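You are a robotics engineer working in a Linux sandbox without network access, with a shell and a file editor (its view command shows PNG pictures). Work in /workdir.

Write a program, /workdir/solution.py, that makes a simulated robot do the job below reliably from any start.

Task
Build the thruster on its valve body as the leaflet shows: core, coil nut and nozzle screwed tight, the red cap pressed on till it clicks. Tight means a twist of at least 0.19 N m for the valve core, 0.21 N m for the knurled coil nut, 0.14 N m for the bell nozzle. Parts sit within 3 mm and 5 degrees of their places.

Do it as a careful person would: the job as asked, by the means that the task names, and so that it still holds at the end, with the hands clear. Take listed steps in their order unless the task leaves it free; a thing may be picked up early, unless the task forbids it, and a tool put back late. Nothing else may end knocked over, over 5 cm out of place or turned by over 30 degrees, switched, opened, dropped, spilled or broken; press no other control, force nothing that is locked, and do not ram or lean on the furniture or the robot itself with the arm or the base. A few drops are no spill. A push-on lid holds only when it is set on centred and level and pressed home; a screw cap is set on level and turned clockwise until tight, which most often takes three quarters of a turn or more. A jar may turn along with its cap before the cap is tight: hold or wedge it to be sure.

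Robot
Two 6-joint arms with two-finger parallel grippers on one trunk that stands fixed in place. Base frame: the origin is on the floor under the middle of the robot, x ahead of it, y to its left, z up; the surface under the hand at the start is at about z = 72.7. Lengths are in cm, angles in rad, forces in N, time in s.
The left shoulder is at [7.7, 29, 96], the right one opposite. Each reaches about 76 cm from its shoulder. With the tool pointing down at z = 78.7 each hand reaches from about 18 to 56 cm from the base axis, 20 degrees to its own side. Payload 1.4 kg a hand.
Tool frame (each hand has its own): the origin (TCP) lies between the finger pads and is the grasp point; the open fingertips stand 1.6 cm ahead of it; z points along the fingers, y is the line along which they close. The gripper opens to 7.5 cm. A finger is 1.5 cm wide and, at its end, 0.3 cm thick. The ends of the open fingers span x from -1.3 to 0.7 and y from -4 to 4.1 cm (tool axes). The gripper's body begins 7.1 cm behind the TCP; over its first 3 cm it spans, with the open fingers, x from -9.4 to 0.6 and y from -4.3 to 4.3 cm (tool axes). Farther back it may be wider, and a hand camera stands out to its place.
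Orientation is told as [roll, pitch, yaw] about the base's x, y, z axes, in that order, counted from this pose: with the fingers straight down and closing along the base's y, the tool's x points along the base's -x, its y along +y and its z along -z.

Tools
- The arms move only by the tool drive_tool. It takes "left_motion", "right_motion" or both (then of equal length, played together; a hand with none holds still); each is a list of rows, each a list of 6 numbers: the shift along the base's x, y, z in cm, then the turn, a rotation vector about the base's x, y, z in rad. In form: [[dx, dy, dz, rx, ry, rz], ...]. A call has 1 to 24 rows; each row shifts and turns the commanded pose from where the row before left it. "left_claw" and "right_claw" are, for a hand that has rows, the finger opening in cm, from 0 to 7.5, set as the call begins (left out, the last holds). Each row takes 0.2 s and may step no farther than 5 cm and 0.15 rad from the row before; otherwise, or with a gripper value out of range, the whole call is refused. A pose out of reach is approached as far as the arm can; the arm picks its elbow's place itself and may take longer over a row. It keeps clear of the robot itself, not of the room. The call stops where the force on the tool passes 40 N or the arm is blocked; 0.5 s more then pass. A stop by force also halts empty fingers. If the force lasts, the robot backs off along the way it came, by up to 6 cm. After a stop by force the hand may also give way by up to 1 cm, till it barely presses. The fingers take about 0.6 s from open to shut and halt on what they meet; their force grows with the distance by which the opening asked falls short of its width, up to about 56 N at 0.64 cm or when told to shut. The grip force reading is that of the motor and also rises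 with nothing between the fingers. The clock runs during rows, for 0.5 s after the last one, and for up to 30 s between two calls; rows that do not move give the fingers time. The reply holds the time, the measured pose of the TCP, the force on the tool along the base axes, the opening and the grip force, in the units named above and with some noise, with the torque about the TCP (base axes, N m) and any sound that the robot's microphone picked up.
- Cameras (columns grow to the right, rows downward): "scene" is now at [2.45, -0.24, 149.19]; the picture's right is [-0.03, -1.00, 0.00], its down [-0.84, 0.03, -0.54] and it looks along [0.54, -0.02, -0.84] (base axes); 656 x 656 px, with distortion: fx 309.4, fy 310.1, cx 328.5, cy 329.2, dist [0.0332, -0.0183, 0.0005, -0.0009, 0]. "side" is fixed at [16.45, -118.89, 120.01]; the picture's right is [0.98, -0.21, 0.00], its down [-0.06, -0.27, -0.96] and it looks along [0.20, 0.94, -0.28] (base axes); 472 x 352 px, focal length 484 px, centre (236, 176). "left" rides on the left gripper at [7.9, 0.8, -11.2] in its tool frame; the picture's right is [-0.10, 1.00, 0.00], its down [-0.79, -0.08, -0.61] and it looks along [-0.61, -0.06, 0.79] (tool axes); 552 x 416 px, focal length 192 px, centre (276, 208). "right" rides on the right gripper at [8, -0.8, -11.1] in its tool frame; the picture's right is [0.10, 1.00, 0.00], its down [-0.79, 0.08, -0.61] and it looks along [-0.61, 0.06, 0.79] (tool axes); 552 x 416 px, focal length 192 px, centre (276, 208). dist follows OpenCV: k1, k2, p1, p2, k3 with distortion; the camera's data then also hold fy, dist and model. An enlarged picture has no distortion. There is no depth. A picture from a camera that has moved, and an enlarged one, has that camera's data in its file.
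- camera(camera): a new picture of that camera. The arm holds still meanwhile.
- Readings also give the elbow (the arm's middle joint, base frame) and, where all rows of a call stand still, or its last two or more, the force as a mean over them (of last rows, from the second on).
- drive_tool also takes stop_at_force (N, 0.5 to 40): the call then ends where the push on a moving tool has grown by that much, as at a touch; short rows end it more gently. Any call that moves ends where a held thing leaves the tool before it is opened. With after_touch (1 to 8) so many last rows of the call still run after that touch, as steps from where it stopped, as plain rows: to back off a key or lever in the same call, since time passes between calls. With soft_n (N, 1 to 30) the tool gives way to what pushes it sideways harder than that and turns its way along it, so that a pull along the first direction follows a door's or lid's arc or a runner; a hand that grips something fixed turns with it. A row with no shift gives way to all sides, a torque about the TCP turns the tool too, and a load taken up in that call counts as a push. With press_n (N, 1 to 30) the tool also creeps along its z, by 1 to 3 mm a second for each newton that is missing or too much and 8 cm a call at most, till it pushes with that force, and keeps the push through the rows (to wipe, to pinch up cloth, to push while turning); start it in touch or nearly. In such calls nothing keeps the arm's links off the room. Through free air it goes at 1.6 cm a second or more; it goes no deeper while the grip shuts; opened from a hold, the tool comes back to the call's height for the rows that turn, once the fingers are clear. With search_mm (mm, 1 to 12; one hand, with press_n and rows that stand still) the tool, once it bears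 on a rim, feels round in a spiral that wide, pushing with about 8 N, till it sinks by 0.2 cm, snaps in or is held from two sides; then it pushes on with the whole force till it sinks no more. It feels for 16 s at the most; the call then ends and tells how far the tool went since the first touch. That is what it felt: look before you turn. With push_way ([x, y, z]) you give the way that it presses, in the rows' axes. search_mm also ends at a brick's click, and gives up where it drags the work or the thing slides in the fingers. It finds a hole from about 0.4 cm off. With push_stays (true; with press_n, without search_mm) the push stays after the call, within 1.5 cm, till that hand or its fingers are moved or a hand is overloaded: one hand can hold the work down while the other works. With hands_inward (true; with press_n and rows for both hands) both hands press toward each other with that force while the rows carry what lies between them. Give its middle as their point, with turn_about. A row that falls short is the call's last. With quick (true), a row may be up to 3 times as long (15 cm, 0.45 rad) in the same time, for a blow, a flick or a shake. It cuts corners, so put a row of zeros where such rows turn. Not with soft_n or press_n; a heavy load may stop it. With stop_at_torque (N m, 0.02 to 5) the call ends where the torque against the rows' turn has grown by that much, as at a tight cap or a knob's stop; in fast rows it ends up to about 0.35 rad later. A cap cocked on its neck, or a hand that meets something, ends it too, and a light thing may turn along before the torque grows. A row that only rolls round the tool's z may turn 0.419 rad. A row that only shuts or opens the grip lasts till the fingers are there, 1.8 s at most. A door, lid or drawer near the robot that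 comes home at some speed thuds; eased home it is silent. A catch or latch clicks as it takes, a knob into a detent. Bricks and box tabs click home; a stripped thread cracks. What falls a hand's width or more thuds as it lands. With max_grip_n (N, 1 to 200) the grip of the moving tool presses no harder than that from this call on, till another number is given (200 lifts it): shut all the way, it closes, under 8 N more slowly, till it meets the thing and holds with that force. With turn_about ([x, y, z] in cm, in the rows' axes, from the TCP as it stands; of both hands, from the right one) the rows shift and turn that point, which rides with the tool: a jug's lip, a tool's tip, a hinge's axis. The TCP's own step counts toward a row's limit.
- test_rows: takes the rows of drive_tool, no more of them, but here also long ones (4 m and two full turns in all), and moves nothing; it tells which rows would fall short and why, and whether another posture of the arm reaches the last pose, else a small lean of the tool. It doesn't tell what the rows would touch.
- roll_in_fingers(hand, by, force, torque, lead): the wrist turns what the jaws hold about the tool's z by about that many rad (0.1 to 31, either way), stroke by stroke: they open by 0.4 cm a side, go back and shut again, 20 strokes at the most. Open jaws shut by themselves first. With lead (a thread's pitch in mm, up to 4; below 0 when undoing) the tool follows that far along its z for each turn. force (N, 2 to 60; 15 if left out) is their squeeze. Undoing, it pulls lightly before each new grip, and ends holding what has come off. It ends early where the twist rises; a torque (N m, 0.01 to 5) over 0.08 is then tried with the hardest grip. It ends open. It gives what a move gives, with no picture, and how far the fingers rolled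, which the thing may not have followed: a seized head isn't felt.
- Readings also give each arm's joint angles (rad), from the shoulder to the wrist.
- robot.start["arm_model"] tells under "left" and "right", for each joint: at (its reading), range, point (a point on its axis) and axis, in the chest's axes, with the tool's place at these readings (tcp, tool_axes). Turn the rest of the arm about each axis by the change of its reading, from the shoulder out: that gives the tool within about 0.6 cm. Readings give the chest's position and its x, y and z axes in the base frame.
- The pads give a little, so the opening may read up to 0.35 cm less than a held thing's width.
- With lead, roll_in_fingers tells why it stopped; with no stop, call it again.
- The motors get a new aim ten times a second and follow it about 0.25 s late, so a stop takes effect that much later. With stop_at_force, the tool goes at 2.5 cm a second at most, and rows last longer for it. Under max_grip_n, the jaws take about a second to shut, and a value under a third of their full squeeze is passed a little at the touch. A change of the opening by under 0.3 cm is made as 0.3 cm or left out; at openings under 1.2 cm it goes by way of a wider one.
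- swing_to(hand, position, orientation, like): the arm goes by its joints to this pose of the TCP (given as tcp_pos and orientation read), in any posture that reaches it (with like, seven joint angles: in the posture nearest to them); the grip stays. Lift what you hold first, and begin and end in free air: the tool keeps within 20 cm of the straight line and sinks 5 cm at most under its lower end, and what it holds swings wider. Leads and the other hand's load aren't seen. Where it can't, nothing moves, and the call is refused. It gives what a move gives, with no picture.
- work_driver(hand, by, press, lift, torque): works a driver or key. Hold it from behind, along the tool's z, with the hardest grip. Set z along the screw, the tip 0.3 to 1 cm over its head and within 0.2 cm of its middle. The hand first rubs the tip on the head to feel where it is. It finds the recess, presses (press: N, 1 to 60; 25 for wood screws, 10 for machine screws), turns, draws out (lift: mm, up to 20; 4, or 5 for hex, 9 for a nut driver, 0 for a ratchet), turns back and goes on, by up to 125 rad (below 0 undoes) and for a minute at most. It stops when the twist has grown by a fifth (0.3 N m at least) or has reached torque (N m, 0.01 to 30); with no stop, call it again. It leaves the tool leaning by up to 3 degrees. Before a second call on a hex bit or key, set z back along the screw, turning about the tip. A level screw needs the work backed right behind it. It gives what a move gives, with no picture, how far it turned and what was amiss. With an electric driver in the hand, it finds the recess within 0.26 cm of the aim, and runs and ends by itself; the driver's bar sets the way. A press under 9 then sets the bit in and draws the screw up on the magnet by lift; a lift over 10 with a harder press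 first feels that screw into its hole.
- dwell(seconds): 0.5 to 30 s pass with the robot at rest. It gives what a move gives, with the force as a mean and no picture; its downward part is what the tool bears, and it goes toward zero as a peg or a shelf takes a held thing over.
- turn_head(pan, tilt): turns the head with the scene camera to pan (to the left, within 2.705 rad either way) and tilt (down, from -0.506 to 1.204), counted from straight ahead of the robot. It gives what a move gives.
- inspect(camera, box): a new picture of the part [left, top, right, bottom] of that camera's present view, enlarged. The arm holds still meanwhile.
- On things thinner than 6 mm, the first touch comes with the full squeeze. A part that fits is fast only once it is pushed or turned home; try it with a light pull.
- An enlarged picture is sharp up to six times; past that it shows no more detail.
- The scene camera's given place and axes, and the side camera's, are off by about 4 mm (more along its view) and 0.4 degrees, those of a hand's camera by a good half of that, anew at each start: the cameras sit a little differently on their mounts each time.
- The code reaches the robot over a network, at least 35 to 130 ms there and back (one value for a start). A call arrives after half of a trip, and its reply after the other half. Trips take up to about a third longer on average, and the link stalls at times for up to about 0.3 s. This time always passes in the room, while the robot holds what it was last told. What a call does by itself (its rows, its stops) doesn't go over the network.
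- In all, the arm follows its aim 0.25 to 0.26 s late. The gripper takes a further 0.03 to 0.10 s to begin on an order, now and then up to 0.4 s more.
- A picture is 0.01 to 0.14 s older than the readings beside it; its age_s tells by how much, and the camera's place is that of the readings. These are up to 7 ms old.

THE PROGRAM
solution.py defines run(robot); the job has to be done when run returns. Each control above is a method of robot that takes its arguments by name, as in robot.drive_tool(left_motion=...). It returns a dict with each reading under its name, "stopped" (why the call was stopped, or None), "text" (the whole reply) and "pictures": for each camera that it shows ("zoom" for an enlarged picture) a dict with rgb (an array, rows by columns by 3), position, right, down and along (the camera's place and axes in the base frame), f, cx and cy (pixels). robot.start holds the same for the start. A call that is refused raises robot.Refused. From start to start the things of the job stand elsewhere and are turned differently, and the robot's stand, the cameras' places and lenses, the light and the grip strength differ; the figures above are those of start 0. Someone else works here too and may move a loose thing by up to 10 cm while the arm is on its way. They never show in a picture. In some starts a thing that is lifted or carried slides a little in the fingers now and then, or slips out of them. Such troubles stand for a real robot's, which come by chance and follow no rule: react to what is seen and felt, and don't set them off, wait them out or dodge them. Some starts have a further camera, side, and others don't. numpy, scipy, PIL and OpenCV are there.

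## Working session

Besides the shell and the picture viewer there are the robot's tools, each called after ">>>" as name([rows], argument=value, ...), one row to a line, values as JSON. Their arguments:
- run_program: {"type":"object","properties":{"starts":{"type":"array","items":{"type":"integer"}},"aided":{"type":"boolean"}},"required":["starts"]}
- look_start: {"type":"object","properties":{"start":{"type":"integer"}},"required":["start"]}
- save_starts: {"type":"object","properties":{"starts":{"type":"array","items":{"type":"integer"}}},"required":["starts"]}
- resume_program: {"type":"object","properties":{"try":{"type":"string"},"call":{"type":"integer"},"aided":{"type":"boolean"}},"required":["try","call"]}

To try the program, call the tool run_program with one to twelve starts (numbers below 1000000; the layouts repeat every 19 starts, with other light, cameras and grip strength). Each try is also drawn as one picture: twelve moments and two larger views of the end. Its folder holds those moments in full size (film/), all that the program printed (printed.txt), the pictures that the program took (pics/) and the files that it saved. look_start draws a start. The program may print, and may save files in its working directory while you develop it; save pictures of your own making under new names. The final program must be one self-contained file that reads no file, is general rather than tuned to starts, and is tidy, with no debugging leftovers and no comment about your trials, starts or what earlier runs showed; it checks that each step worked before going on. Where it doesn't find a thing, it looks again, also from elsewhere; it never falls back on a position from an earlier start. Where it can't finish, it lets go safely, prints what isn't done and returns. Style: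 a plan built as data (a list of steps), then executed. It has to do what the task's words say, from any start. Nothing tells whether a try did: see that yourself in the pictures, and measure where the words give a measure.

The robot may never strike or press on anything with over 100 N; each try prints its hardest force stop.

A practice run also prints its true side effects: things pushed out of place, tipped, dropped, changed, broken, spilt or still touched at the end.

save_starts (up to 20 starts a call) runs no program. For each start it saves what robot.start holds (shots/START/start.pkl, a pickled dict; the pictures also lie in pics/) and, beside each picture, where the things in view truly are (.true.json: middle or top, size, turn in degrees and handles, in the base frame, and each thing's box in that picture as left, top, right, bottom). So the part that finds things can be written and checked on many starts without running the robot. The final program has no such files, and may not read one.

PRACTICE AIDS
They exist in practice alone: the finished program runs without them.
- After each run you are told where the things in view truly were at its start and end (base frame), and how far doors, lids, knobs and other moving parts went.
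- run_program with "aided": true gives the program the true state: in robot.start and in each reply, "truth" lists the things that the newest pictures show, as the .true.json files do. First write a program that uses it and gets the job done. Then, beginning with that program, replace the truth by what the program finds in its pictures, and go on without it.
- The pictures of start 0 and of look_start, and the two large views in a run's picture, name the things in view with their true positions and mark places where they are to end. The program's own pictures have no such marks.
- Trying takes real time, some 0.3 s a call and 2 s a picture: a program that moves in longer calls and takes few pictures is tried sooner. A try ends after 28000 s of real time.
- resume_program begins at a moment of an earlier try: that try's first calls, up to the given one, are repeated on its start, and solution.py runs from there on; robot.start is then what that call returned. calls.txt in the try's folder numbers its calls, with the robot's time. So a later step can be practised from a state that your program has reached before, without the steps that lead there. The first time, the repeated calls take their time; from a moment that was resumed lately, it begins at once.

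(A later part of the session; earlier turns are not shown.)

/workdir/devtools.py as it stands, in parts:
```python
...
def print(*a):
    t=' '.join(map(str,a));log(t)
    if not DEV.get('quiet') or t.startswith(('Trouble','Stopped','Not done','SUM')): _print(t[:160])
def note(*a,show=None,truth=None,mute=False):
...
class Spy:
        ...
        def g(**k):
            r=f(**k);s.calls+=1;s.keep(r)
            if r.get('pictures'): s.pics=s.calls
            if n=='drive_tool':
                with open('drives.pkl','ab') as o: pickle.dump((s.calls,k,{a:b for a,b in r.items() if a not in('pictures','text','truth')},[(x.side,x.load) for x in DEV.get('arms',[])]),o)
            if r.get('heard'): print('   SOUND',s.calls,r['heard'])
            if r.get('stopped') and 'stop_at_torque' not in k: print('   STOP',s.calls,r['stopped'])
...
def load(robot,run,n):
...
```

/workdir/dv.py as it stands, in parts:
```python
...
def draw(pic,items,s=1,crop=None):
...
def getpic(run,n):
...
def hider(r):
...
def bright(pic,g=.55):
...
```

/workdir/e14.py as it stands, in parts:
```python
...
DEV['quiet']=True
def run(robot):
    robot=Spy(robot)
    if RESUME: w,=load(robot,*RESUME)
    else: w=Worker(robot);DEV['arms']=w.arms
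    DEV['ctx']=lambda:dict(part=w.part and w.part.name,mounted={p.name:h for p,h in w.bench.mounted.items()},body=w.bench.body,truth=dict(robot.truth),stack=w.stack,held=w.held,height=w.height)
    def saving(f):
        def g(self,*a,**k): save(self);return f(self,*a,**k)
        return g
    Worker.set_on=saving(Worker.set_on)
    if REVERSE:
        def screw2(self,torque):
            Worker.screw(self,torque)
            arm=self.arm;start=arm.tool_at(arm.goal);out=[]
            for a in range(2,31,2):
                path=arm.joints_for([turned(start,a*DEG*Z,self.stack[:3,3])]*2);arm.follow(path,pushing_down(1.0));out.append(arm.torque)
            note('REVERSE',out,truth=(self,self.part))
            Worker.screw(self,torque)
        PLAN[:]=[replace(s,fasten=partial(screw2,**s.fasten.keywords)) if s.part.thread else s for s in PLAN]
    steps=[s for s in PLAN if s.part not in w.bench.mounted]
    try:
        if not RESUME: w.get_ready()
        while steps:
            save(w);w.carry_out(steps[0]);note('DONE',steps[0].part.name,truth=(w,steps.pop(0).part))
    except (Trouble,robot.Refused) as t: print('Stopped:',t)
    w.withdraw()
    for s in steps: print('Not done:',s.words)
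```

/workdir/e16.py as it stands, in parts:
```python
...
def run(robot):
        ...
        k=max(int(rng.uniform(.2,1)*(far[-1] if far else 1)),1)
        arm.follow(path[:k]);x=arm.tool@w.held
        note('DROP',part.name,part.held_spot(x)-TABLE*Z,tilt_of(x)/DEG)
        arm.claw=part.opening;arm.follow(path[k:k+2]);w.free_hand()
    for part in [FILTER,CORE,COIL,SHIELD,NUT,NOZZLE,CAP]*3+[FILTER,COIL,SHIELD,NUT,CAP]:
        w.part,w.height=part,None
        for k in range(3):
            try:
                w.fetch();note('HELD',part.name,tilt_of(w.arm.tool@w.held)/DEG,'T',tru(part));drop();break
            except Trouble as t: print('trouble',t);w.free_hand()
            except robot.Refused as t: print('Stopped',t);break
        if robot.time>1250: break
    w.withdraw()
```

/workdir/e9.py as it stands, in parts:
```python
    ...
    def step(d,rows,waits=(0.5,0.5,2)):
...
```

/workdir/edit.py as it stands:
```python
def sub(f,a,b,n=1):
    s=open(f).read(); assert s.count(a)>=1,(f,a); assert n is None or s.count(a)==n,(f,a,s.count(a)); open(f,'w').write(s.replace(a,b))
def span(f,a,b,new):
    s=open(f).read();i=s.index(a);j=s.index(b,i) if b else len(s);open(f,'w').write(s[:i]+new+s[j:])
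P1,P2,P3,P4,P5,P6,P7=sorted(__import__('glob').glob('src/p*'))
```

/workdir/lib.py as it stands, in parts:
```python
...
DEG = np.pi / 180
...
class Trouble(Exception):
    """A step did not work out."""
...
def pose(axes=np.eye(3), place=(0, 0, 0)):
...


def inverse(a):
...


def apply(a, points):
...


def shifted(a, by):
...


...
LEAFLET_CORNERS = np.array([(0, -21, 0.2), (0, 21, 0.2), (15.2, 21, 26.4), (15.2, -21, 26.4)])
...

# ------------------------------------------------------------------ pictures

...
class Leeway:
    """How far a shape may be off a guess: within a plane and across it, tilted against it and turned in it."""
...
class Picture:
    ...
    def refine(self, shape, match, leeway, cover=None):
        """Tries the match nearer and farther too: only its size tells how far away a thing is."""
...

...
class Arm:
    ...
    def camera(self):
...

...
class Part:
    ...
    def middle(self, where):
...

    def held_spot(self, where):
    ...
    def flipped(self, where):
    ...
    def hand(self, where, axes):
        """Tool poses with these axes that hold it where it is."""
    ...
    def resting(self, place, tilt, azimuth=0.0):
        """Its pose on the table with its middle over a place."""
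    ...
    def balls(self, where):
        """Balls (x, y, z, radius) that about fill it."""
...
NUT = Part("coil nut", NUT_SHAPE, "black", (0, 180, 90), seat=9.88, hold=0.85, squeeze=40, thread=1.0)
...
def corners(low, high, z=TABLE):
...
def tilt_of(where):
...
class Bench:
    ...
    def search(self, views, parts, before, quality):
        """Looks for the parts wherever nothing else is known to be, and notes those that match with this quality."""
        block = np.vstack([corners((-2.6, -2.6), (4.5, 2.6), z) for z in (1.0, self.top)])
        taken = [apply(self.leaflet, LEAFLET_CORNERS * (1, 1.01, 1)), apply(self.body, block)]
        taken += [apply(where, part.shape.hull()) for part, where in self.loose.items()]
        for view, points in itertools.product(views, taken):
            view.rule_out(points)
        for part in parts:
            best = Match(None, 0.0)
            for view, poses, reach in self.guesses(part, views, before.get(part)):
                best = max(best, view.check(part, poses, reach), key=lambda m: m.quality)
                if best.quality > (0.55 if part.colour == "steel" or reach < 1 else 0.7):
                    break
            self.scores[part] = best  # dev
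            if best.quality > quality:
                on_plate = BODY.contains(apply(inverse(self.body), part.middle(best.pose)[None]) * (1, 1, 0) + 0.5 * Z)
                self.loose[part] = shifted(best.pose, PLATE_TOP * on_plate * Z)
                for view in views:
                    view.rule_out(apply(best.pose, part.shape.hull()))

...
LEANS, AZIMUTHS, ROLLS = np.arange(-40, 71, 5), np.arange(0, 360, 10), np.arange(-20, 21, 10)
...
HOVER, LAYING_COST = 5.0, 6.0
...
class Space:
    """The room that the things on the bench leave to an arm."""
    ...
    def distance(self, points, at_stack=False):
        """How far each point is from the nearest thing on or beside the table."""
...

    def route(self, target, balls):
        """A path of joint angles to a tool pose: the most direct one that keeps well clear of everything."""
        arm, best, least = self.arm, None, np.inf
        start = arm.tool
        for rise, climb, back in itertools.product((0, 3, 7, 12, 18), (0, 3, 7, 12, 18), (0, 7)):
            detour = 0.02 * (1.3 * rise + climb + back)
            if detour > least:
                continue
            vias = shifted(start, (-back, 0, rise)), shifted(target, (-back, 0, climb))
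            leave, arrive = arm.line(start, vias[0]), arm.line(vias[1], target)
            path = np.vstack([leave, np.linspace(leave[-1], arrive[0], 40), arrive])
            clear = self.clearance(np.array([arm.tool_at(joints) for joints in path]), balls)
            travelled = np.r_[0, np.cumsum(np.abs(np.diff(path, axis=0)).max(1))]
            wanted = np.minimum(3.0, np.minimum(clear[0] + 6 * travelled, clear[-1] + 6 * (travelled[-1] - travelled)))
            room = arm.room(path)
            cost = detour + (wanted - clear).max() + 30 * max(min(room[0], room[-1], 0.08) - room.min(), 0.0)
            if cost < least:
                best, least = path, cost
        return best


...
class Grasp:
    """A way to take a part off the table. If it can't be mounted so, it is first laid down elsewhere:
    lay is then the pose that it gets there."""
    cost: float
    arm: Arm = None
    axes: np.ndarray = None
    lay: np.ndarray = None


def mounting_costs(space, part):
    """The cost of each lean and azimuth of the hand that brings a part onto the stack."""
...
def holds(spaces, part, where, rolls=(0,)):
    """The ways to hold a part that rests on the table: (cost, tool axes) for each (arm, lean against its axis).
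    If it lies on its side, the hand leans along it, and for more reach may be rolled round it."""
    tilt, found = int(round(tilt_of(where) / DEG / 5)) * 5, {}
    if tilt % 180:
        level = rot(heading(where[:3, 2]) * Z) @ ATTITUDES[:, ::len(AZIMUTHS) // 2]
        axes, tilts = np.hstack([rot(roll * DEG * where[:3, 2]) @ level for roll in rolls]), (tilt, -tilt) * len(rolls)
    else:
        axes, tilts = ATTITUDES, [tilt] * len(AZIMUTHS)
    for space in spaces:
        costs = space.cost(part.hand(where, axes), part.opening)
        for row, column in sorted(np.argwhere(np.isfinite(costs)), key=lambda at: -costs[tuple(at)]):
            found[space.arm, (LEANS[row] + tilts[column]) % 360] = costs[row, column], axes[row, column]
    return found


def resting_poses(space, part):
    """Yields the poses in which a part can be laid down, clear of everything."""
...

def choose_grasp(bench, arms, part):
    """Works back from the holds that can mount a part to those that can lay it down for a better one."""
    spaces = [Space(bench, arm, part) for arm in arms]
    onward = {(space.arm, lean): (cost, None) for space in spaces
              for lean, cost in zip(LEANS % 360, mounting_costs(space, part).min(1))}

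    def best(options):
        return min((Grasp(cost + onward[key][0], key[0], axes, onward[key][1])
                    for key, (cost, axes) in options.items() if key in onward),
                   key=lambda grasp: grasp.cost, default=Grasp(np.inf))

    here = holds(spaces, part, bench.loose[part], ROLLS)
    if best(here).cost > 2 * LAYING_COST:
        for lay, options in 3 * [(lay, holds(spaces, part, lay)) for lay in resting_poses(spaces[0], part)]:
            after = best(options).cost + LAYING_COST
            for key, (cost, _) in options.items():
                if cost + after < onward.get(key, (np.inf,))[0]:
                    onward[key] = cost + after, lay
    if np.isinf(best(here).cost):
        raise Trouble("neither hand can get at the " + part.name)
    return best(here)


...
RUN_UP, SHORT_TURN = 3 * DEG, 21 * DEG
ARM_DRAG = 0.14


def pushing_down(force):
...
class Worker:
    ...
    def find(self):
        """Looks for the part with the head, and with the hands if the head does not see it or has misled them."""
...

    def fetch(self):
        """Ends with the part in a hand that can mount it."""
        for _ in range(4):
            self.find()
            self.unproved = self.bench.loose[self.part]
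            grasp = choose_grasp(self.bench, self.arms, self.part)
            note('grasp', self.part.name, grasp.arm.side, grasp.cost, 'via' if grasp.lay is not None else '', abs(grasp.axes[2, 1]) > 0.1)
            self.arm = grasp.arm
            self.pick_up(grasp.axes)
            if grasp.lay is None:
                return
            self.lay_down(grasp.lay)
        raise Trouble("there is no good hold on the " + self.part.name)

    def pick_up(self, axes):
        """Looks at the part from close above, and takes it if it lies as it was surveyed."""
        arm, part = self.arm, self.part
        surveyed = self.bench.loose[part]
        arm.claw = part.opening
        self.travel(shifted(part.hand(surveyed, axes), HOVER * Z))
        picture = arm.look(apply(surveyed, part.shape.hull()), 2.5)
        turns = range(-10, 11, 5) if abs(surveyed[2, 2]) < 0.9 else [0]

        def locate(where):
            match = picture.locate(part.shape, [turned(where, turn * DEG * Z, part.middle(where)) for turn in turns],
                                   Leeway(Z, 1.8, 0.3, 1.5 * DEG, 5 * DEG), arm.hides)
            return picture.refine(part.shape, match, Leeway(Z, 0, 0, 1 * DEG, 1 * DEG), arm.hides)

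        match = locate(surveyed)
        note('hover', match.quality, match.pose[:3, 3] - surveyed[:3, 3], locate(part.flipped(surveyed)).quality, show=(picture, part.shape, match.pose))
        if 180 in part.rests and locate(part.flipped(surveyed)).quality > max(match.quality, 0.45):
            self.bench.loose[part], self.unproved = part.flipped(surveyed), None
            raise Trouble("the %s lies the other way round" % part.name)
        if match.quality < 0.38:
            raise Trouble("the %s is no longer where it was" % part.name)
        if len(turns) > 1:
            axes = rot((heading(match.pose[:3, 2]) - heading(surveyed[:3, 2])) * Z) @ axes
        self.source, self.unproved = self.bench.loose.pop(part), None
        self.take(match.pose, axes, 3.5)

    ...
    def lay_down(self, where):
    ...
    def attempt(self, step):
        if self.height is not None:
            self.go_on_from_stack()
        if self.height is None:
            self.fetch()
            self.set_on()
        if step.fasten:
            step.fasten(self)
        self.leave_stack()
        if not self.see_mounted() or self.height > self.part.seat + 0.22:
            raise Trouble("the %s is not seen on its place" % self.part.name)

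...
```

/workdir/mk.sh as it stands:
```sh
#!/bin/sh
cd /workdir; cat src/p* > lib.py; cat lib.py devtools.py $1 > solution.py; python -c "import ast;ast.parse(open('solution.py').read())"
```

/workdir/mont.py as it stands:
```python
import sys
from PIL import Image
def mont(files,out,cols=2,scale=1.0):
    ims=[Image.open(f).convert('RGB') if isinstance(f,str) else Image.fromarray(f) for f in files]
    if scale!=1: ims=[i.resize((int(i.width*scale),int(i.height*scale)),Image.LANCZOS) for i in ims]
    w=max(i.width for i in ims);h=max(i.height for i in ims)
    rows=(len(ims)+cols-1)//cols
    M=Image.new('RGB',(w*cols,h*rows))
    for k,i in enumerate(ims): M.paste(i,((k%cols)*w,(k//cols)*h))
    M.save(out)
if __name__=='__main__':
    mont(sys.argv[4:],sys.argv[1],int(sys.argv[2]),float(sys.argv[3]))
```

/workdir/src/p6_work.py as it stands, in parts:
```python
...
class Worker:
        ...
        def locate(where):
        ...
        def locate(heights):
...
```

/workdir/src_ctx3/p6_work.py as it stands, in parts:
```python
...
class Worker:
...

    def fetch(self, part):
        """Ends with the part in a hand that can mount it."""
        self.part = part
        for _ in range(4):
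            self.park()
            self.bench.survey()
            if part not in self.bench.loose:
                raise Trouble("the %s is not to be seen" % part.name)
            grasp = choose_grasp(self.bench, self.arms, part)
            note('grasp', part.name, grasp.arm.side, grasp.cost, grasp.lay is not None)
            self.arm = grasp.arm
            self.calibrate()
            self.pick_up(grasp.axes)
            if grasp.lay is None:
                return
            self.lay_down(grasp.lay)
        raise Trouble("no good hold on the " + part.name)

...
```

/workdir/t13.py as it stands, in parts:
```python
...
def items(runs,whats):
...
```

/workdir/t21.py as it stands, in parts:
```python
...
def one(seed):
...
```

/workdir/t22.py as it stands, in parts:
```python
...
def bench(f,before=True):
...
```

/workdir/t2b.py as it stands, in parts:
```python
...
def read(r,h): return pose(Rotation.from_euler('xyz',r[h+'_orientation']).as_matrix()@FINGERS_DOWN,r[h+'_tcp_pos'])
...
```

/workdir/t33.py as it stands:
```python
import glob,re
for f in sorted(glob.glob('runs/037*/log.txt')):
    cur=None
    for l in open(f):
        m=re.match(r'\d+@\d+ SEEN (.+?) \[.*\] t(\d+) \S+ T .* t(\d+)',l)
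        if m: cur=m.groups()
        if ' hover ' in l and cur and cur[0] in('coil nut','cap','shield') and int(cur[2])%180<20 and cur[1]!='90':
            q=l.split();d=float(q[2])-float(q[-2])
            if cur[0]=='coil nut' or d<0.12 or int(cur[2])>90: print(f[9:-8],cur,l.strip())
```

```bash
cd /workdir; export OMP_NUM_THREADS=1 OPENBLAS_NUM_THREADS=1; sed -i "s/if cur\[0\]=='coil nut' or d<0.12 or int(cur\[2\])>90:/if d<0.25 and cur[2]=='0':/" t33.py; python t33.py; cat > t34.py <<'E'
from dv import *
ims=[]
for run,n in (('037_start6',77),('037_start14',71)):
    pic,r=getpic(run,n);hide,tool=hider(r);bright(pic)
    for w in (r['where'],NUT.flipped(r['where'])):
        m=pic.locate(NUT.shape,[shifted(w,dz*Z) for dz in (0,.4)],Leeway(Z,1.,.3,1.5*DEG,5*DEG),hide);m=pic.refine(NUT.shape,m,Leeway(Z,0,0,DEG,DEG),hide);print(m.quality,NUT.middle(m.pose))
        ims.append(draw(pic,[(NUT.shape,inverse(pic.pose)@m.pose)],2,25))
mont(ims,'v/a.png',2,1)
E
python t34.py
```

```text
start13 ('cap', '0', '0') 178@280 hover 0.71 [0.12 0.14 -0.25] 0.46 <33>
start14 ('shield', '0', '0') 258@426 hover 0.75 [-0.24 -0.31 -0.40] 0.54 <41>
start16 ('shield', '0', '0') 107@171 hover 0.76 [-0.01 0.01 -0.31] 0.52 <27>
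start16 ('cap', '0', '0') 514@870 hover 0.67 [-0.13 -0.20 -0.18] 0.43 <69>
start6 ('shield', '0', '0') 110@182 hover 0.79 [0.04 -0.17 0.05] 0.55 <27>
start6 ('shield', '0', '0') 482@874 hover 0.79 [0.06 -0.16 -0.01] 0.55 <63>
start6 ('cap', '0', '0') 539@980 hover 0.71 [0.09 -0.03 -0.23] 0.46 <69>
start8 ('shield', '0', '0') 116@214 hover 0.79 [-0.18 -0.38 0.22] 0.56 <27>
start8 ('cap', '0', '0') 702@1252 hover 0.28 [-1.57 0.57 0.67] 0.21 <74>
start8 ('cap', '0', '0') 713@1283 hover 0.28 [-1.40 0.70 0.72] 0.22 <75>
start8 ('cap', '0', '0') 724@1314 hover 0.27 [-1.71 -0.01 -0.00] 0.21 <76>
0.7333675461206748 [ 40.13648913 -28.05584474  73.00512855]
0.7278033872961323 [ 40.10348594 -28.11915239  73.34809137]
0.6973263378636888 [32.25166055 20.11723283 73.22669158]
0.6577679948803317 [32.22017927 20.03411093 73.57815969]
```

View /workdir/v/a.png

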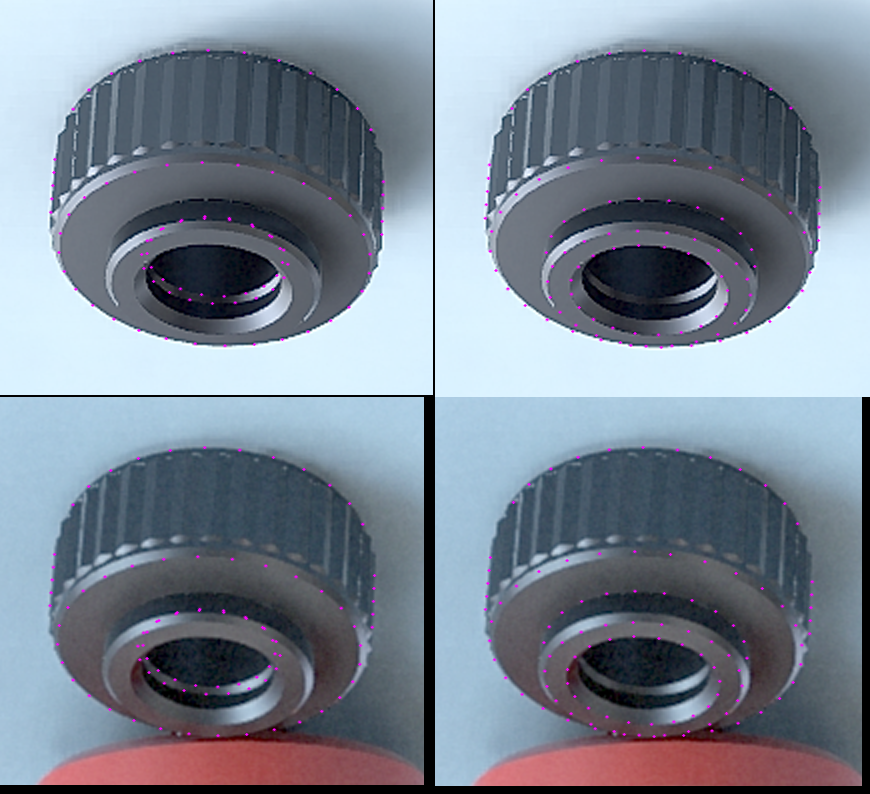

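```bash
cd /workdir; cat > /tmp/ed.py <<'E'
from edit import *
sub(P4,'''        block = np.vstack([corners((-2.6, -2.6), (4.5, 2.6), z) for z in (1.0, self.top)])
        taken = [apply(self.leaflet, LEAFLET_CORNERS * (1, 1.01, 1)), apply(self.body, block)]
''','''        taken = [apply(self.body, np.vstack([corners(low, high, z) for z in (1.0, top)]))
                 for low, high, top in (((-2.6, -2.6), (2.6, 2.6), self.top), ((2, -1), (4.5, 1), 3.0))]
        taken += [apply(self.leaflet, LEAFLET_CORNERS * (1, 1.01, 1))]
''')
sub(P5,'''    def route(self, target, balls):''','''    def blocks_view(self, poses, spot):
        """For each tool pose, whether something would hide a spot from the camera as it hovers over that pose."""
        eyes = (poses @ self.arm.lens)[..., None, :3, 3] + HOVER * Z
        return self.distance(spot + np.linspace(0.15, 0.9, 8)[:, None] * (eyes - spot)).min(-1) < 0.6

    def route(self, target, balls):''')
sub(P5,'''    for space in spaces:
        costs = space.cost(part.hand(where, axes), part.opening)
''','''    poses = part.hand(where, axes)
    for space in spaces:
        costs = space.cost(poses, part.opening) + 8 * space.blocks_view(poses, part.middle(where))
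''')
sub(P5,'''    cost: float
    arm: Arm = None
''','''    cost: float
    part: Part = None
    arm: Arm = None
''')
sub(P5,'''    """A way to take a part off the table. If it can't be mounted so, it is first laid down elsewhere:
    lay is then the pose that it gets there."""''','''    """A way to take a part off the table. If it is not to be mounted from this hold,
    lay is the pose in which it is laid down elsewhere."""''')
span(P5,'def choose_grasp(',None,'''def cheapest(grasps):
    return min(grasps, key=lambda grasp: grasp.cost, default=Grasp(np.inf))


def mounting_grasp(bench, arms, part):
    """Works back from the holds that can mount a part to those that can lay it down for a better one."""
    spaces = [Space(bench, arm, part) for arm in arms]
    onward = {(space.arm, lean): (cost, None) for space in spaces
              for lean, cost in zip(LEANS % 360, mounting_costs(space, part).min(1))}

    def best(options):
        return cheapest(Grasp(cost + onward[key][0], part, key[0], axes, onward[key][1])
                        for key, (cost, axes) in options.items() if key in onward)

    here = holds(spaces, part, bench.loose[part], ROLLS)
    if best(here).cost > 2 * LAYING_COST:
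        for lay, options in 3 * [(lay, holds(spaces, part, lay)) for lay in resting_poses(spaces[0], part)]:
            after = best(options).cost + LAYING_COST
            for key, (cost, _) in options.items():
                if cost + after < onward.get(key, (np.inf,))[0]:
                    onward[key] = cost + after, lay
    return best(here)


def clearing_grasps(bench, arms, part):
    """Yields the ways to lay one of a part's neighbours down well away from it."""
    spot = part.held_spot(bench.loose[part])
    for other, where in bench.loose.items():
        gap = np.linalg.norm(other.balls(where)[:, :3] - spot, axis=1).min()
        if other is not part and gap < 8:
            spaces = [Space(bench, arm, other) for arm in arms]
            here = holds(spaces, other, where, ROLLS)
            for lay in resting_poses(spaces[0], other):
                if np.linalg.norm(lay[:3, 3] - spot) > 12 and abs(tilt_of(lay) / DEG - other.rests[0]) < 1:
                    yield from (Grasp(5 * gap + here[key][0] + cost, other, key[0], here[key][1], lay)
                                for key, (cost, _) in holds(spaces, other, lay).items() if key in here)


def choose_grasp(bench, arms, part):
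    """The best way to take a part or, if it is hemmed in, to take a neighbour away."""
    grasp = mounting_grasp(bench, arms, part)
    if np.isinf(grasp.cost):
        grasp = cheapest(clearing_grasps(bench, arms, part))
    if np.isinf(grasp.cost):
        raise Trouble("neither hand can get at the " + part.name)
    return grasp
''')
span(P6,'    def fetch(self):','    def pick_up(','''    def fetch(self, part):
        """Ends with the part in a hand that can mount it."""
        for _ in range(5):
            self.part = part
            self.find()
            self.unproved = self.bench.loose[part]
            grasp = choose_grasp(self.bench, self.arms, part)
            note('grasp', grasp.part.name, grasp.arm.side, grasp.cost, 'via' if grasp.lay is not None else '', abs(grasp.axes[2, 1]) > 0.1)
            self.part, self.arm = grasp.part, grasp.arm
            self.pick_up(grasp.axes)
            if grasp.lay is None:
                return
            self.lay_down(grasp.lay)
        raise Trouble("there is no good hold on the " + part.name)

''')
sub(P6,'self.fetch()','self.fetch(step.part)')
sub(P6,'''        match = locate(surveyed)
        note('hover', match.quality, match.pose[:3, 3] - surveyed[:3, 3], locate(part.flipped(surveyed)).quality, show=(picture, part.shape, match.pose))
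        if 180 in part.rests and locate(part.flipped(surveyed)).quality > max(match.quality, 0.45):
''','''        match = locate(surveyed)
        note('hover', match.quality, match.pose[:3, 3] - surveyed[:3, 3], locate(part.flipped(surveyed)).quality, show=(picture, part.shape, match.pose))
        to_beat = max(match.quality - UPTURNED_HANDICAP * surveyed[2, 2], 0.45)
        if 180 in part.rests and locate(part.flipped(surveyed)).quality > to_beat:
''')
sub(P6,'ARM_DRAG = 0.14\n','ARM_DRAG = 0.14\nUPTURNED_HANDICAP = 0.1\n')
sub('e16.py','w.fetch();','w.fetch(part);')
E
PYTHONPATH=$PYTHONPATH:. python /tmp/ed.py; cat src/p* > lib.py; cat t19.py; cat t21.py
```

```text
from t18 import *
ORDER=[FILTER,CORE,COIL,SHIELD,NUT,NOZZLE,CAP]
rng=np.random.default_rng(0)
for name,w in benches():
    b=w.bench;s=name[5:];t=time.time()
    for p in ORDER:
        keep=b.loose[p]
        variants=[keep]+([p.resting(p.middle(keep),106,heading(keep[:3,2]))] if p is CORE else [])
        if len(sys.argv)>1: variants=[p.resting(p.middle(keep),tl,rng.uniform(0,6.3)) for tl in p.rests[1:]]
        for v in variants:
            b.loose[p]=v;s+=' |%s%.0f'%(p.name[-4:],tilt_of(v)/DEG)
            try:
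                for k in range(4):
                    g=choose_grasp(b,w.arms,p)
                    s+=f' {g.arm.side[0]}{g.cost:.1f}/{np.degrees(np.arctan2(-g.axes[2,0],-g.axes[2,2])):.0f}'
                    if g.lay is None:break
                    s+=">%.0f"%(tilt_of(g.lay)/DEG);b.loose[p]=g.lay
            except Trouble as e: s+=' FAIL'
        b.loose.pop(p,None);b.mounted[p]=p.seat
    print(s,f'{time.time()-t:.0f}s')
from t18 import *
from multiprocessing import Pool
ORDER=[FILTER,CORE,COIL,SHIELD,NUT,NOZZLE,CAP]
BOX={FILTER:(22,66,-20,45),COIL:(25,62,-5,56),SHIELD:(23,62,-40,12),CORE:(21,66,-34,20),NUT:(22,65,-36,24),NOZZLE:(22,58,-20,52),CAP:(28,60,-20,52)}
W=list(benches())
def one(seed):
    rng=np.random.default_rng(seed);name,w=W[seed%len(W)];b=w.bench;b.loose={};b.mounted={};out=[]
    for p in ORDER:
        while True:
            x0,x1,y0,y1=BOX[p];wh=p.resting(np.array([rng.uniform(x0,x1),rng.uniform(y0,y1)]),90 if p is CORE else p.rests[0],rng.uniform(0,6.3))
            bl=p.balls(wh)
            if (Space(b,w.arms[0]).distance(bl[:,:3])-bl[:,3]).min()>1.5: b.loose[p]=wh;break
    for p in ORDER:
        v=b.loose[p];n=0
        try:
            for k in range(4):
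                g=choose_grasp(b,w.arms,p)
                if g.lay is None:break
                n+=1;b.loose[p]=g.lay
        except Trouble: n=-1
        b.loose.pop(p);bl=p.balls(v);gap=(Space(b,w.arms[0]).distance(bl[:,:3])-bl[:,3]).min()
        out.append((p.name,n,p.middle(v)[:2],heading(v[:3,2])/DEG,gap,b.body[:2,3]));b.mounted[p]=p.seat
    return out
if __name__=='__main__':
    with Pool(4) as p: R=sum(p.map(one,range(int(sys.argv[1]))),[])
    for p in ORDER:
        r=[x for x in R if x[0]==p.name];print(p.name,'fail',sum(x[1]<0 for x in r),'lays',np.bincount([x[1] for x in r if x[1]>=0]))
    for x in sorted(R,key=lambda x:x[0]):
        if x[1]<0: print(x[0],x[2],'%.0f gap %.1f'%(x[3],x[4]),x[5])
```

```bash
cd /workdir; export OMP_NUM_THREADS=1 OPENBLAS_NUM_THREADS=1; python - <<'E'
s=open('t21.py').read()
s=s.replace("n+=1;b.loose[p]=g.lay","n+=1 if g.part is p else 10;b.loose[g.part]=g.lay").replace("range(4):","range(5):").replace(".min()>1.5",".min()>float(sys.argv[2])").replace("np.bincount([x[1] for x in r if x[1]>=0])","dict(zip(*[a.tolist() for a in np.unique([x[1] for x in r],return_counts=True)]))")
open('t21.py','w').write(s)
E
time python t19.py; time python t21.py 200 0.0
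```

```text
19 |lter0 r0.4/40 |core90 r10.6/35>106 l3.9/-40 |core106 r10.5/25>106 l3.9/-40 |coil1 l0.9/45 |ield1 r0.9/40 | nut0 r1.1/40 |zzle80 r8.0/-0>80 r0.9/-30 |cap1 l1.9/50 3s
20 |lter0 r0.4/40 |core90 r1.2/-35 |core106 r4.0/-40 |coil1 l0.6/40 |ield0 r0.9/40 | nut0 r1.1/40 |zzle79 l4.1/-35 |cap2 r1.0/40 0s
21 |lter0 l0.3/40 |core91 r10.5/-10>106 r3.9/-40 |core106 r10.5/-5>106 r3.9/-40 |coil1 l0.6/40 |ield1 l0.9/40 | nut0 l1.1/40 |zzle80 l7.9/-0>80 l0.9/-30 |cap1 l0.9/40 2s
22 |lter0 l0.4/40 |core89 r1.4/-35 |core106 r9.6/-40 |coil1 l0.6/40 |ield1 l1.5/45 | nut0 l1.1/40 |zzle80 r8.1/45>80 l0.9/-30 |cap0 l1.0/40 1s
23 |lter0 l0.4/40 |core91 l1.4/-35 |core106 l4.1/-40 |coil0 l0.5/40 |ield0 l1.2/45 | nut0 r2.5/50 |zzle79 l8.3/-0>80 l0.9/-30 |cap1 l1.0/40 1s
24 |lter0 r0.4/40 |core91 r1.2/-35 |core106 r3.9/-40 |coil1 l0.5/40 |ield0 r1.0/40 | nut0 l1.1/40 |zzle80 r8.1/45>80 l0.9/-30 |cap1 l1.0/40 1s
25 |lter0 r0.5/40 |core91 r10.7/-20>106 r4.1/-40 |core106 r10.9/-20>106 r4.1/-40 |coil0 r0.5/40 |ield1 l0.9/40 | nut0 r1.1/40 |zzle79 l0.9/-30 |cap1 l1.0/40 1s
26 |lter0 l0.4/40 |core89 l3.4/-25 |core106 l10.5/-0>106 l3.9/-40 |coil0 l0.7/40 |ield0 l0.8/40 | nut0 r1.2/45 |zzle81 r8.1/45>80 l0.9/-30 |cap1 l0.9/40 2s
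27 |lter0 l0.4/40 |core90 r10.7/20>106 r3.9/-40 |core106 r10.6/30>106 l3.9/-40 |coil1 l0.5/40 |ield1 l0.9/40 | nut0 r1.3/45 |zzle80 l7.9/-0>80 l0.8/-30 |cap1 l0.9/40 2s
28 |lter0 l0.4/40 |core91 r10.7/35>106 l3.9/-40 |core106 r10.6/45>106 l3.9/-40 |coil1 l0.8/40 |ield0 l0.9/40 | nut0 l1.2/45 |zzle80 l7.9/-0>80 l0.9/-30 |cap2 l1.0/40 2s
filter fail 0 lays {0: 199, 1: 1}
valve core fail 6 lays {-1: 6, 0: 93, 1: 100, 10: 1}
coil fail 2 lays {-1: 2, 0: 194, 1: 4}
shield fail 0 lays {0: 199, 1: 1}
coil nut fail 4 lays {-1: 4, 0: 193, 1: 2, 10: 1}
nozzle fail 2 lays {-1: 2, 0: 101, 1: 95, 10: 1, 11: 1}
cap fail 0 lays {0: 200}
coil [58.9 39.5] 0 gap 2.1 [46.6 -6.4]
coil [59.5 39.8] 0 gap 2.1 [46.6 -6.4]
coil nut [58.8  1.8] 0 gap 0.3 [52.2  3.9]
coil nut [63.4  7.3] 0 gap 0.7 [56.4  9.4]
coil nut [63.   8.4] 0 gap 0.3 [56.4  9.4]
coil nut [58.8 -9.5] 0 gap 1.1 [51.5 -6. ]
nozzle [54.1  8.3] -33 gap 0.4 [46.6 -6.4]
nozzle [31.6 51. ] -162 gap 2.1 [51.5 -6. ]
valve core [21.7  9.9] -31 gap 0.8 [56.7 -6.1]
valve core [21.3 -4.3] -10 gap 0.1 [47.9  3.9]
valve core [53.6 -4.6] 85 gap 0.1 [46.6 -6.4]
valve core [ 64.7 -10.2] -84 gap 5.6 [57.7  8.9]
valve core [64.7 -0.8] -155 gap 3.8 [56.4  9.4]
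valve core [56.6 15.2] -112 gap 0.2 [56.7 -6.1]
real	0m16.457s
user	0m16.193s
sys	0m0.105s

real	2m4.984s
user	4m3.234s
sys	0m0.245s
```

```bash
cd /workdir; cat > e18.py <<'E'
exec(open('/workdir/e14.py').read().replace('def run(','def run14('))
def run(robot):
    start=dict(robot.dwell(seconds=0.5));start['pictures']={n:robot.camera(camera=n)['pictures'][n] for n in('scene','left','right')}
    class R:
        def __getattr__(s,n): return start if n=='start' else getattr(robot,n)
    run14(R())
E
./mk.sh e18.py; sed -n '357,361p' runs/037_start14/calls.txt | cut -c1-150
```

```text
357 600.0 s drive_tool
358 600.1 s inspect
359 600.3 s inspect
360 606.7 s drive_tool
361 607.8 s drive_tool
```

>>> resume_program(try="037_start14", call=359, aided=true)

```text
start 14: the program ran to its end; ended at 1785 s after 671 calls; force stops 0; side effects: none; picture: runs/038_start14/film.png
truly, at the start (base frame, cm): sintered gas filter middle [52.5, -7.5, 74.0], turned -120.0 degrees; solenoid coil middle [40.5, 15.5, 74.1], turned -128.0 degrees; coil shield middle [38.5, -27.0, 73.6], turned -155.0 degrees; valve core middle [33.0, 3.8, 74.8], turned 99.0 degrees; knurled coil nut middle [23.5, 13.2, 73.4], turned 87.0 degrees; bell nozzle middle [40.5, -10.0, 74.3], turned -119.0 degrees; nozzle dust cap middle [35.1, 25.2, 73.5], turned 174.0 degrees; leaflet middle [61.9, 19.6, 86.0], turned -83.0 degrees
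truly, at the end (base frame, cm): sintered gas filter middle [47.0, 4.0, 77.4], turned 65.0 degrees; solenoid coil middle [47.0, 4.0, 80.8], turned -62.0 degrees; coil shield middle [47.0, 3.9, 81.6], turned -22.0 degrees; valve core middle [47.0, 4.0, 80.7], turned 18.0 degrees; knurled coil nut middle [47.0, 4.0, 83.2], turned -11.0 degrees; bell nozzle middle [47.0, 4.0, 86.9], turned -133.0 degrees; nozzle dust cap middle [47.0, 4.0, 89.4], turned -98.0 degrees; mirror segment middle [34.0, -57.0, 73.5], turned -96.0 degrees; mirror segment middle [34.0, -66.0, 73.5], turned -70.0 degrees; mirror segment middle [42.5, -57.0, 73.5], turned -76.0 degrees; mirror segment middle [42.5, -66.0, 73.5], turned -87.0 degrees
Trouble: the cap lies the other way round
```

```bash
cd /workdir; grep -v "^  " runs/038_start14/log.txt | grep -v "stroke \|calib\|fingers\|stack \|mounted" | cut -c1-170
```

```text
6@605 fixtures 0.84 0.88 [47.44 3.45]
STATE 35
37@663 survey [0.62 0.66 0.85 0.61 0.85 0.46 0.58]
37@663 grasp filter right 5.72  False
39@672 hover 0.74 [-0.38 -0.13 -0.45] 0.74 <19>
45@679 hold 1.89 [0.78 0.81 0.81] [0.23 -0.01 1.22] 0.19 <20>
STATE 45
45@679 offer 10.00 0.15
47@685 hold 1.89 [0.80 0.80 0.80] [0.24 -0.01 1.20] 0.28 <21>
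53@690 settled [0.02 -0.03 4.99]
57@693 hold 1.89 [0.51 0.40 0.59] [0.13 0.01 1.36] 0.14 <24>
59@693 seated [0.23 0.04 -0.04] T [47.0, 4.0, 77.4] y65.0 t178
63@696 DONE filter T [47.0, 4.0, 77.4] y65.0 t180
STATE 63
64@701 off after travel [-0.61 0.35 -1.12 0.02 0.03 0.01]
67@702 survey [0.64 0.67 0.83 0.85 0.46 0.59]
67@702 grasp coil left 24.73 via False
69@712 hover 0.72 [-0.06 0.20 -0.25] 0.73 <28>
77@722 hold 3.92 [0.74 0.75 0.75] [0.23 -0.00 1.09] 1.01 <29>
85@734 survey [0.61 0.70 0.83 0.85 0.51 0.57]
85@734 grasp valve core left 10.58 via False
87@746 hover 0.60 [0.09 0.14 -0.09] 0.20 <30>
93@753 hold 4.13 [0.63 0.45 0.64] [-0.31 -0.01 1.00] 0.77 <31>
102@769 survey [0.63 0.70 0.85 0.89 0.49 0.58]
102@769 grasp valve core right 4.03  False
105@780 hover 0.62 [-0.31 0.10 -0.10] 0.27 <32>
110@786 hold 4.13 [0.71 0.72 0.72] [-0.31 -0.00 0.90] 0.30 <33>
STATE 110
110@786 offer 50.00 4.42
113@793 hold 4.13 [0.67 0.67 0.67] [-0.31 -0.00 0.89] 0.14 <34>
119@798 settled [-0.07 0.02 6.41]
125@803 hold 4.13 [0.68 0.51 0.69] [-0.30 0.00 0.90] 1.19 <37>
127@803 seated [0.03 0.01 -0.04] T [47.0, 4.0, 81.1] y18.0 t0
128@806 strokes right 6.02 40.00 110.00 140.00
216@982 DONE valve core T [47.0, 4.0, 80.7] y18.0 t0
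STATE 216
220@990 survey [0.61 0.70 0.85 0.89 0.58]
220@990 grasp coil left 0.55  False
223@997 hover 0.81 [-0.14 -0.15 -0.22] 0.82 <61>
229@1003 hold 3.92 [0.77 0.77 0.77] [0.26 -0.01 1.14] 0.10 <62>
STATE 229
229@1003 offer 350.00 0.07
231@1008 hold 3.92 [0.77 0.77 0.77] [0.28 -0.01 1.13] 0.03 <63>
237@1013 settled [0.03 -0.01 13.11]
241@1019 wriggle 0.20 12.25 [-0.30 0.20 11.56] T [46.8, 4.3, 85.5] y-61.0 t3
245@1026 wriggle 0.20 10.86 [-0.27 0.12 10.52] T [46.8, 4.1, 84.5] y-61.0 t2
250@1034 wriggle 0.20 9.19 [-0.09 -0.03 9.01] T [47.0, 4.0, 83.0] y-61.0 t1
253@1040 wriggle 0.35 8.83 [-0.16 -0.01 8.48] T [47.0, 4.0, 82.5] y-61.0 t1
257@1043 hold 3.92 [0.66 0.67 0.67] [0.29 -0.01 1.11] 0.14 <66>
259@1043 seated [-0.06 0.01 0.29] T [47.0, 4.0, 81.1] y-61.0 t1
263@1047 DONE coil T [47.0, 4.0, 80.8] y-61.0 t0
STATE 263
266@1053 survey [0.64 0.85 0.89 0.58]
266@1053 grasp shield right 0.84  False
268@1057 hover 0.78 [-0.09 -0.26 -0.39] 0.52 <70>
275@1066 hold 4.69 [0.71 0.74 0.74] [0.01 0.00 1.17] 0.17 <71>
STATE 275
275@1066 offer 40.00 0.09
277@1070 hold 4.69 [0.75 0.76 0.76] [0.02 -0.00 1.16] 0.01 <72>
282@1074 settled [-0.05 0.01 13.11]
292@1083 hold 4.69 [0.63 0.62 0.63] [0.03 0.00 1.15] 0.11 <75>
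294@1083 seated [0.09 0.03 -0.05] T [46.9, 3.9, 81.6] y-67.0 t1
298@1087 DONE shield T [47.0, 4.0, 81.6] y-67.0 t0
STATE 298
301@1092 survey [0.61 0.88 0.58]
301@1092 grasp coil nut right 1.06  False
304@1100 hover 0.79 [0.03 0.25 0.06] 0.45 <79>
310@1107 hold 2.90 [0.74 0.75 0.75] [0.17 -0.00 1.25] 0.41 <80>
STATE 310
310@1107 offer 70.00 0.19
312@1111 hold 2.90 [0.72 0.72 0.72] [0.18 -0.00 1.24] 0.03 <81>
318@1116 settled [-0.01 -0.01 13.08]
323@1120 hold 2.90 [0.67 0.67 0.67] [0.19 -0.00 1.22] 0.87 <84>
325@1120 seated [0.06 -0.01 -0.02] T [47.0, 4.0, 84.3] y16.0 t0
326@1125 strokes right 6.05 40.00 110.00 140.00
475@1445 DONE coil nut T [47.0, 4.0, 83.2] y-11.0 t0
STATE 475
479@1453 survey [0.63 0.58]
479@1453 grasp nozzle right 8.08 via False
481@1459 hover 0.65 [0.09 -0.19 -0.53] 0.19 <142>
487@1466 hold 3.64 [0.63 0.64 0.64] [-0.27 0.00 0.30] 0.79 <143>
496@1484 survey [0.63 0.66]
496@1484 grasp nozzle right 0.88  False
497@1490 off after travel [0.78 0.69 0.44 -0.01 -0.02 0.01]
499@1491 hover 0.61 [-0.42 -0.07 -0.34] 0.26 <144>
505@1499 hold 3.64 [0.69 0.69 0.69] [-0.05 -0.00 0.43] 0.35 <145>
STATE 505
505@1499 offer 70.00 0.14
507@1504 hold 3.64 [0.66 0.66 0.66] [-0.04 -0.00 0.41] 0.02 <146>
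513@1509 settled [0.02 -0.01 13.00]
517@1512 hold 3.64 [0.65 0.68 0.68] [-0.04 0.00 0.42] 2.05 <149>
519@1512 seated [0.12 0.03 0.06] T [47.0, 4.0, 87.2] y-132.0 t0
520@1517 strokes right 6.32 45.00 110.00 140.00
604@1686 DONE nozzle T [47.0, 4.0, 86.9] y-133.0 t0
STATE 604
608@1694 survey [0.62]
608@1694 grasp cap left 0.83  False
610@1699 hover 0.63 [-0.06 0.26 -0.12] 0.73 <175>
Trouble: the cap lies the other way round
615@1705 survey [0.64]
615@1705 grasp cap left 12.90 via False
617@1711 hover 0.75 [-0.02 0.29 -0.16] 0.61 <176>
622@1717 hold 4.44 [0.70 0.70 0.71] [0.41 0.00 1.07] 0.51 <177>
630@1733 survey [0.61]
630@1733 grasp cap left 1.04  False
633@1740 hover 0.69 [-0.23 0.12 -0.04] 0.52 <178>
641@1750 hold 4.41 [0.63 0.63 0.64] [0.30 -0.00 1.17] 0.64 <179>
STATE 641
641@1750 offer 300.00 0.08
643@1755 hold 4.41 [0.60 0.61 0.62] [0.31 0.00 1.16] 0.13 <180>
649@1760 settled [0.01 -0.02 17.38]
653@1767 wriggle 0.20 16.82 [-0.15 0.13 16.31] T [47.0, 4.0, 89.6] y-97.0 t2
655@1768 hold 4.41 [0.61 0.62 0.62] [0.32 0.00 1.14] 0.10 <183>
657@1768 seated [-0.11 0.02 0.21] T [47.1, 3.9, 89.6] y-98.0 t1
658@1770 press 6 [-0.05 0.09 -0.21] [-1.10 1.40 8.60] None
659@1771 press 9 [-0.08 0.13 -0.34] [-1.60 1.30 11.00] None
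660@1772 press 12 [-0.19 0.24 -0.56] [-1.60 1.70 15.50] snap
665@1777 DONE cap T [47.0, 4.0, 89.4] y-98.0 t0
```

>>> resume_program(try="037_start6", call=611, aided=true)

```text
start 6: the program ran to its end; ended at 1835 s after 428 calls; force stops 0; side effects: none; picture: runs/039_start6/film.png
truly, at the start (base frame, cm): sintered gas filter middle [31.6, 24.3, 74.0], turned -96.0 degrees; solenoid coil middle [47.3, 5.9, 74.1], turned 91.0 degrees; coil shield middle [31.5, -14.1, 73.6], turned 53.0 degrees; valve core middle [23.4, -24.6, 74.8], turned 164.0 degrees; knurled coil nut middle [43.0, -15.5, 73.4], turned -129.0 degrees; bell nozzle middle [24.4, 10.8, 74.3], turned 178.0 degrees; nozzle dust cap middle [42.2, 23.0, 73.5], turned 97.0 degrees
truly, at the end (base frame, cm): sintered gas filter middle [47.0, -6.0, 77.4], turned -75.0 degrees; solenoid coil middle [47.0, -6.1, 80.8], turned 151.0 degrees; coil shield middle [47.0, -6.1, 81.6], turned 140.0 degrees; valve core middle [47.0, -6.0, 80.7], turned 138.0 degrees; knurled coil nut middle [41.0, -28.4, 73.4], turned 157.0 degrees; bell nozzle middle [41.8, -16.6, 74.3], turned 117.0 degrees; nozzle dust cap middle [49.3, 8.7, 73.5], turned 115.0 degrees; mirror segment middle [34.0, -67.0, 73.5], turned -96.0 degrees; mirror segment middle [42.5, -67.0, 73.5], turned -76.0 degrees; mirror segment middle [34.0, -76.0, 73.5], turned -70.0 degrees; mirror segment middle [42.5, -76.0, 73.5], turned -87.0 degrees
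Trouble: the coil nut lies the other way round
Trouble: neither hand can get at the coil nut
Trouble: the coil nut lies the other way round
Trouble: neither hand can get at the coil nut
Trouble: the coil nut lies the other way round
Trouble: neither hand can get at the coil nut
Trouble: the coil nut lies the other way round
Trouble: neither hand can get at the coil nut
Trouble: the coil nut lies the other way round
Trouble: neither hand can get at the coil nut
Trouble: the coil nut lies the other way round
Trouble: neither hand can get at the coil nut
Stopped: no attempt has worked
Not done: screw the coil nut tight
Not done: screw the bell nozzle tight
Not done: press the red cap on till it clicks
```

```bash
cd /workdir; export OMP_NUM_THREADS=1 OPENBLAS_NUM_THREADS=1; ls runs/039_start6/state*; cat t18.py; cat > t35.py <<'E'
exec(open('lib.py').read());exec(open('devtools.py').read())
class R: calls=0
import glob
n=sorted(int(f.split('state')[1][:-4]) for f in glob.glob('runs/039_start6/state*'))[-1]
w,=load(R(),'039_start6',n);b=w.bench
b.loose[NUT]=NUT.resting(NUT.middle(b.loose[NUT]),180)
spaces=[Space(b,a,NUT) for a in w.arms]
print({(k[0].side[0],int(k[1])):round(v[0],1) for k,v in sorted(holds(spaces,NUT,b.loose[NUT],ROLLS).items(),key=lambda e:e[0][1])})
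print([(s.arm.side,mounting_costs(s,NUT).min(1).round(1)) for s in spaces])
al={}
for lay in resting_poses(spaces[0],NUT):
    if tilt_of(lay)>1:
        for k,v in holds(spaces,NUT,lay).items(): al[k[0].side[0],int(k[1])]=min(al.get((k[0].side[0],int(k[1])),99),round(v[0],1))
print(sorted(al.items()))
E
python t35.py
```

```text
runs/039_start6/state214.pkl
runs/039_start6/state229.pkl
runs/039_start6/state255.pkl
runs/039_start6/state267.pkl
runs/039_start6/state291.pkl
runs/039_start6/state34.pkl
runs/039_start6/state64.pkl
runs/039_start6/state83.pkl
runs/039_start6/state94.pkl
from dv import *
import glob,json,lib
lib.note=lambda *a,**k:None
np.set_printoptions(suppress=True,precision=1,linewidth=250)
start=pickle.load(open(sorted(glob.glob('shots/*/start.pkl'))[0],'rb'))
class R0: start=start
def benches():
  import os
  for f in sorted(glob.glob('runs/*/survey.pkl')):
    scene,shots,truth=pickle.load(open(f,'rb'));it=iter(shots)
    class R:
        start={'pictures':{'scene':scene}}
        def inspect(s,**k): return {'pictures':{'zoom':next(it)}}
    b=Bench(R());c=f.replace('survey','bench')
    if os.path.exists(c): b.body,b.leaflet,b.left_edge,L=pickle.load(open(c,'rb'));b.loose={p:L[p.name] for p in PARTS if p.name in L}
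    else: b.find_fixtures();b.survey();pickle.dump((b.body,b.leaflet,b.left_edge,{p.name:w for p,w in b.loose.items()}),open(c,'wb'))
    w=Worker(R0);w.bench=b
    yield f[9:16],w
if __name__=='__main__':
  for name,w in benches():
    b=w.bench;b.loose.pop(FILTER);b.mounted[FILTER]=3.4;s=name+str(b.body[:2,3].round())
    for hold in (2.1,2.7):
      part=replace(CORE,hold=hold);s+=' || '
      for lean in (55,60,65,70):
        best=[]
        for arm in w.arms:
            sp=Space(b,arm,CORE);poses=part.hand(raised(b.body,3.9),ATTITUDES[list(LEANS).index(lean)])
            c=sp.cost(poses,part.opening,(0,3),at_stack=True);c6=np.max([np.roll(c,k) for k in range(3)],axis=0)
            best.append('%4.1f'%min(c6.min(),99))
        s+=f' {lean}:'+'/'.join(best)
    print(s)
{('r', 150): np.float64(6.6), ('r', 155): np.float64(4.9), ('r', 160): np.float64(3.7), ('r', 165): np.float64(2.9), ('r', 170): np.float64(2.3), ('r', 175): np
[('left', array([inf, inf, inf, inf, inf, inf, inf, inf, inf, inf, inf, inf, inf, 4.1, 0.7, 0.3, 0.1, 0.2, 0.3, 0.6, 1.1, inf, inf])), ('right', array([inf, inf
[(('l', 55), np.float64(1.0)), (('l', 60), np.float64(0.5)), (('l', 65), np.float64(0.5)), (('l', 70), np.float64(0.5)), (('l', 75), np.float64(0.4)), (('l', 80
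```

```bash
cd /workdir; export OMP_NUM_THREADS=1 OPENBLAS_NUM_THREADS=1; sed -i 's/^print(/_print(/; s/round(v\[0\],1)/round(float(v[0]),1)/g' t35.py; python t35.py; rm -f log.txt
```

```text
{('r', 150): 6.6, ('r', 155): 4.9, ('r', 160): 3.7, ('r', 165): 2.9, ('r', 170): 2.3, ('r', 175): 1.8, ('r', 180): 1.5, ('r', 185): 1.5, ('r', 190): 1.6, ('r', 195): 1.7, ('r', 200): 1.8, ('r', 205): 2.0, ('r', 210): 2.1, ('r', 215): 2.2, ('r', 220): 2.3, ('r', 225): 2.4, ('l', 230): 9.1, ('r', 230): 5.4}
[('left', array([inf, inf, inf, inf, inf, inf, inf, inf, inf, inf, inf, inf, inf, 4.1, 0.7, 0.3, 0.1, 0.2, 0.3, 0.6, 1.1, inf, inf])), ('right', array([inf, inf, inf, inf, inf, inf, inf, inf, inf, inf, inf, inf, 1.2, 0.7, 0.3, 0.1, 0.1, 0.1, 0.3, 0.7, 1.1, inf, inf]))]
[(('l', 55), 1.0), (('l', 60), 0.5), (('l', 65), 0.5), (('l', 70), 0.5), (('l', 75), 0.4), (('l', 80), 0.4), (('l', 85), 0.4), (('l', 90), 0.3), (('l', 95), 0.3), (('l', 100), 0.3), (('l', 105), 0.3), (('l', 110), 0.3), (('l', 115), 0.3), (('l', 120), 0.3), (('l', 125), 0.3), (('l', 130), 0.4), (('l', 135), 0.4), (('l', 140), 0.5), (('l', 235), 1.0), (('l', 240), 0.5), (('l', 245), 0.5), (('l', 250), 0.5), (('l', 255), 0.4), (('l', 260), 0.4), (('l', 265), 0.4), (('l', 270), 0.3), (('l', 275), 0.3), (('l', 280), 0.3), (('l', 285), 0.3), (('l', 290), 0.3), (('l', 295), 0.3), (('l', 300), 0.3), (('l', 305), 0.3), (('l', 310), 0.4), (('l', 315), 0.4), (('l', 320), 0.5), (('r', 55), 1.0), (('r', 60), 0.5), (('r', 65), 0.5), (('r', 70), 0.5), (('r', 75), 0.4), (('r', 80), 0.4), (('r', 85), 0.4), (('r', 90), 0.3), (('r', 95), 0.3), (('r', 100), 0.3), (('r', 105), 0.3), (('r', 110), 0.3), (('r', 115), 0.3), (('r', 120), 0.3), (('r', 125), 0.3), (('r', 130), 0.4), (('r', 135), 0.4), (('r', 140), 0.5), (('r', 235), 1.0), (('r',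 240), 0.5), (('r', 245), 0.5), (('r', 250), 0.5), (('r', 255), 0.4), (('r', 260), 0.4), (('r', 265), 0.4), (('r', 270), 0.3), (('r', 275), 0.3), (('r', 280), 0.3), (('r', 285), 0.3), (('r', 290), 0.3), (('r', 295), 0.3), (('r', 300), 0.3), (('r', 305), 0.3), (('r', 310), 0.4), (('r', 315), 0.4), (('r', 320), 0.5)]
```

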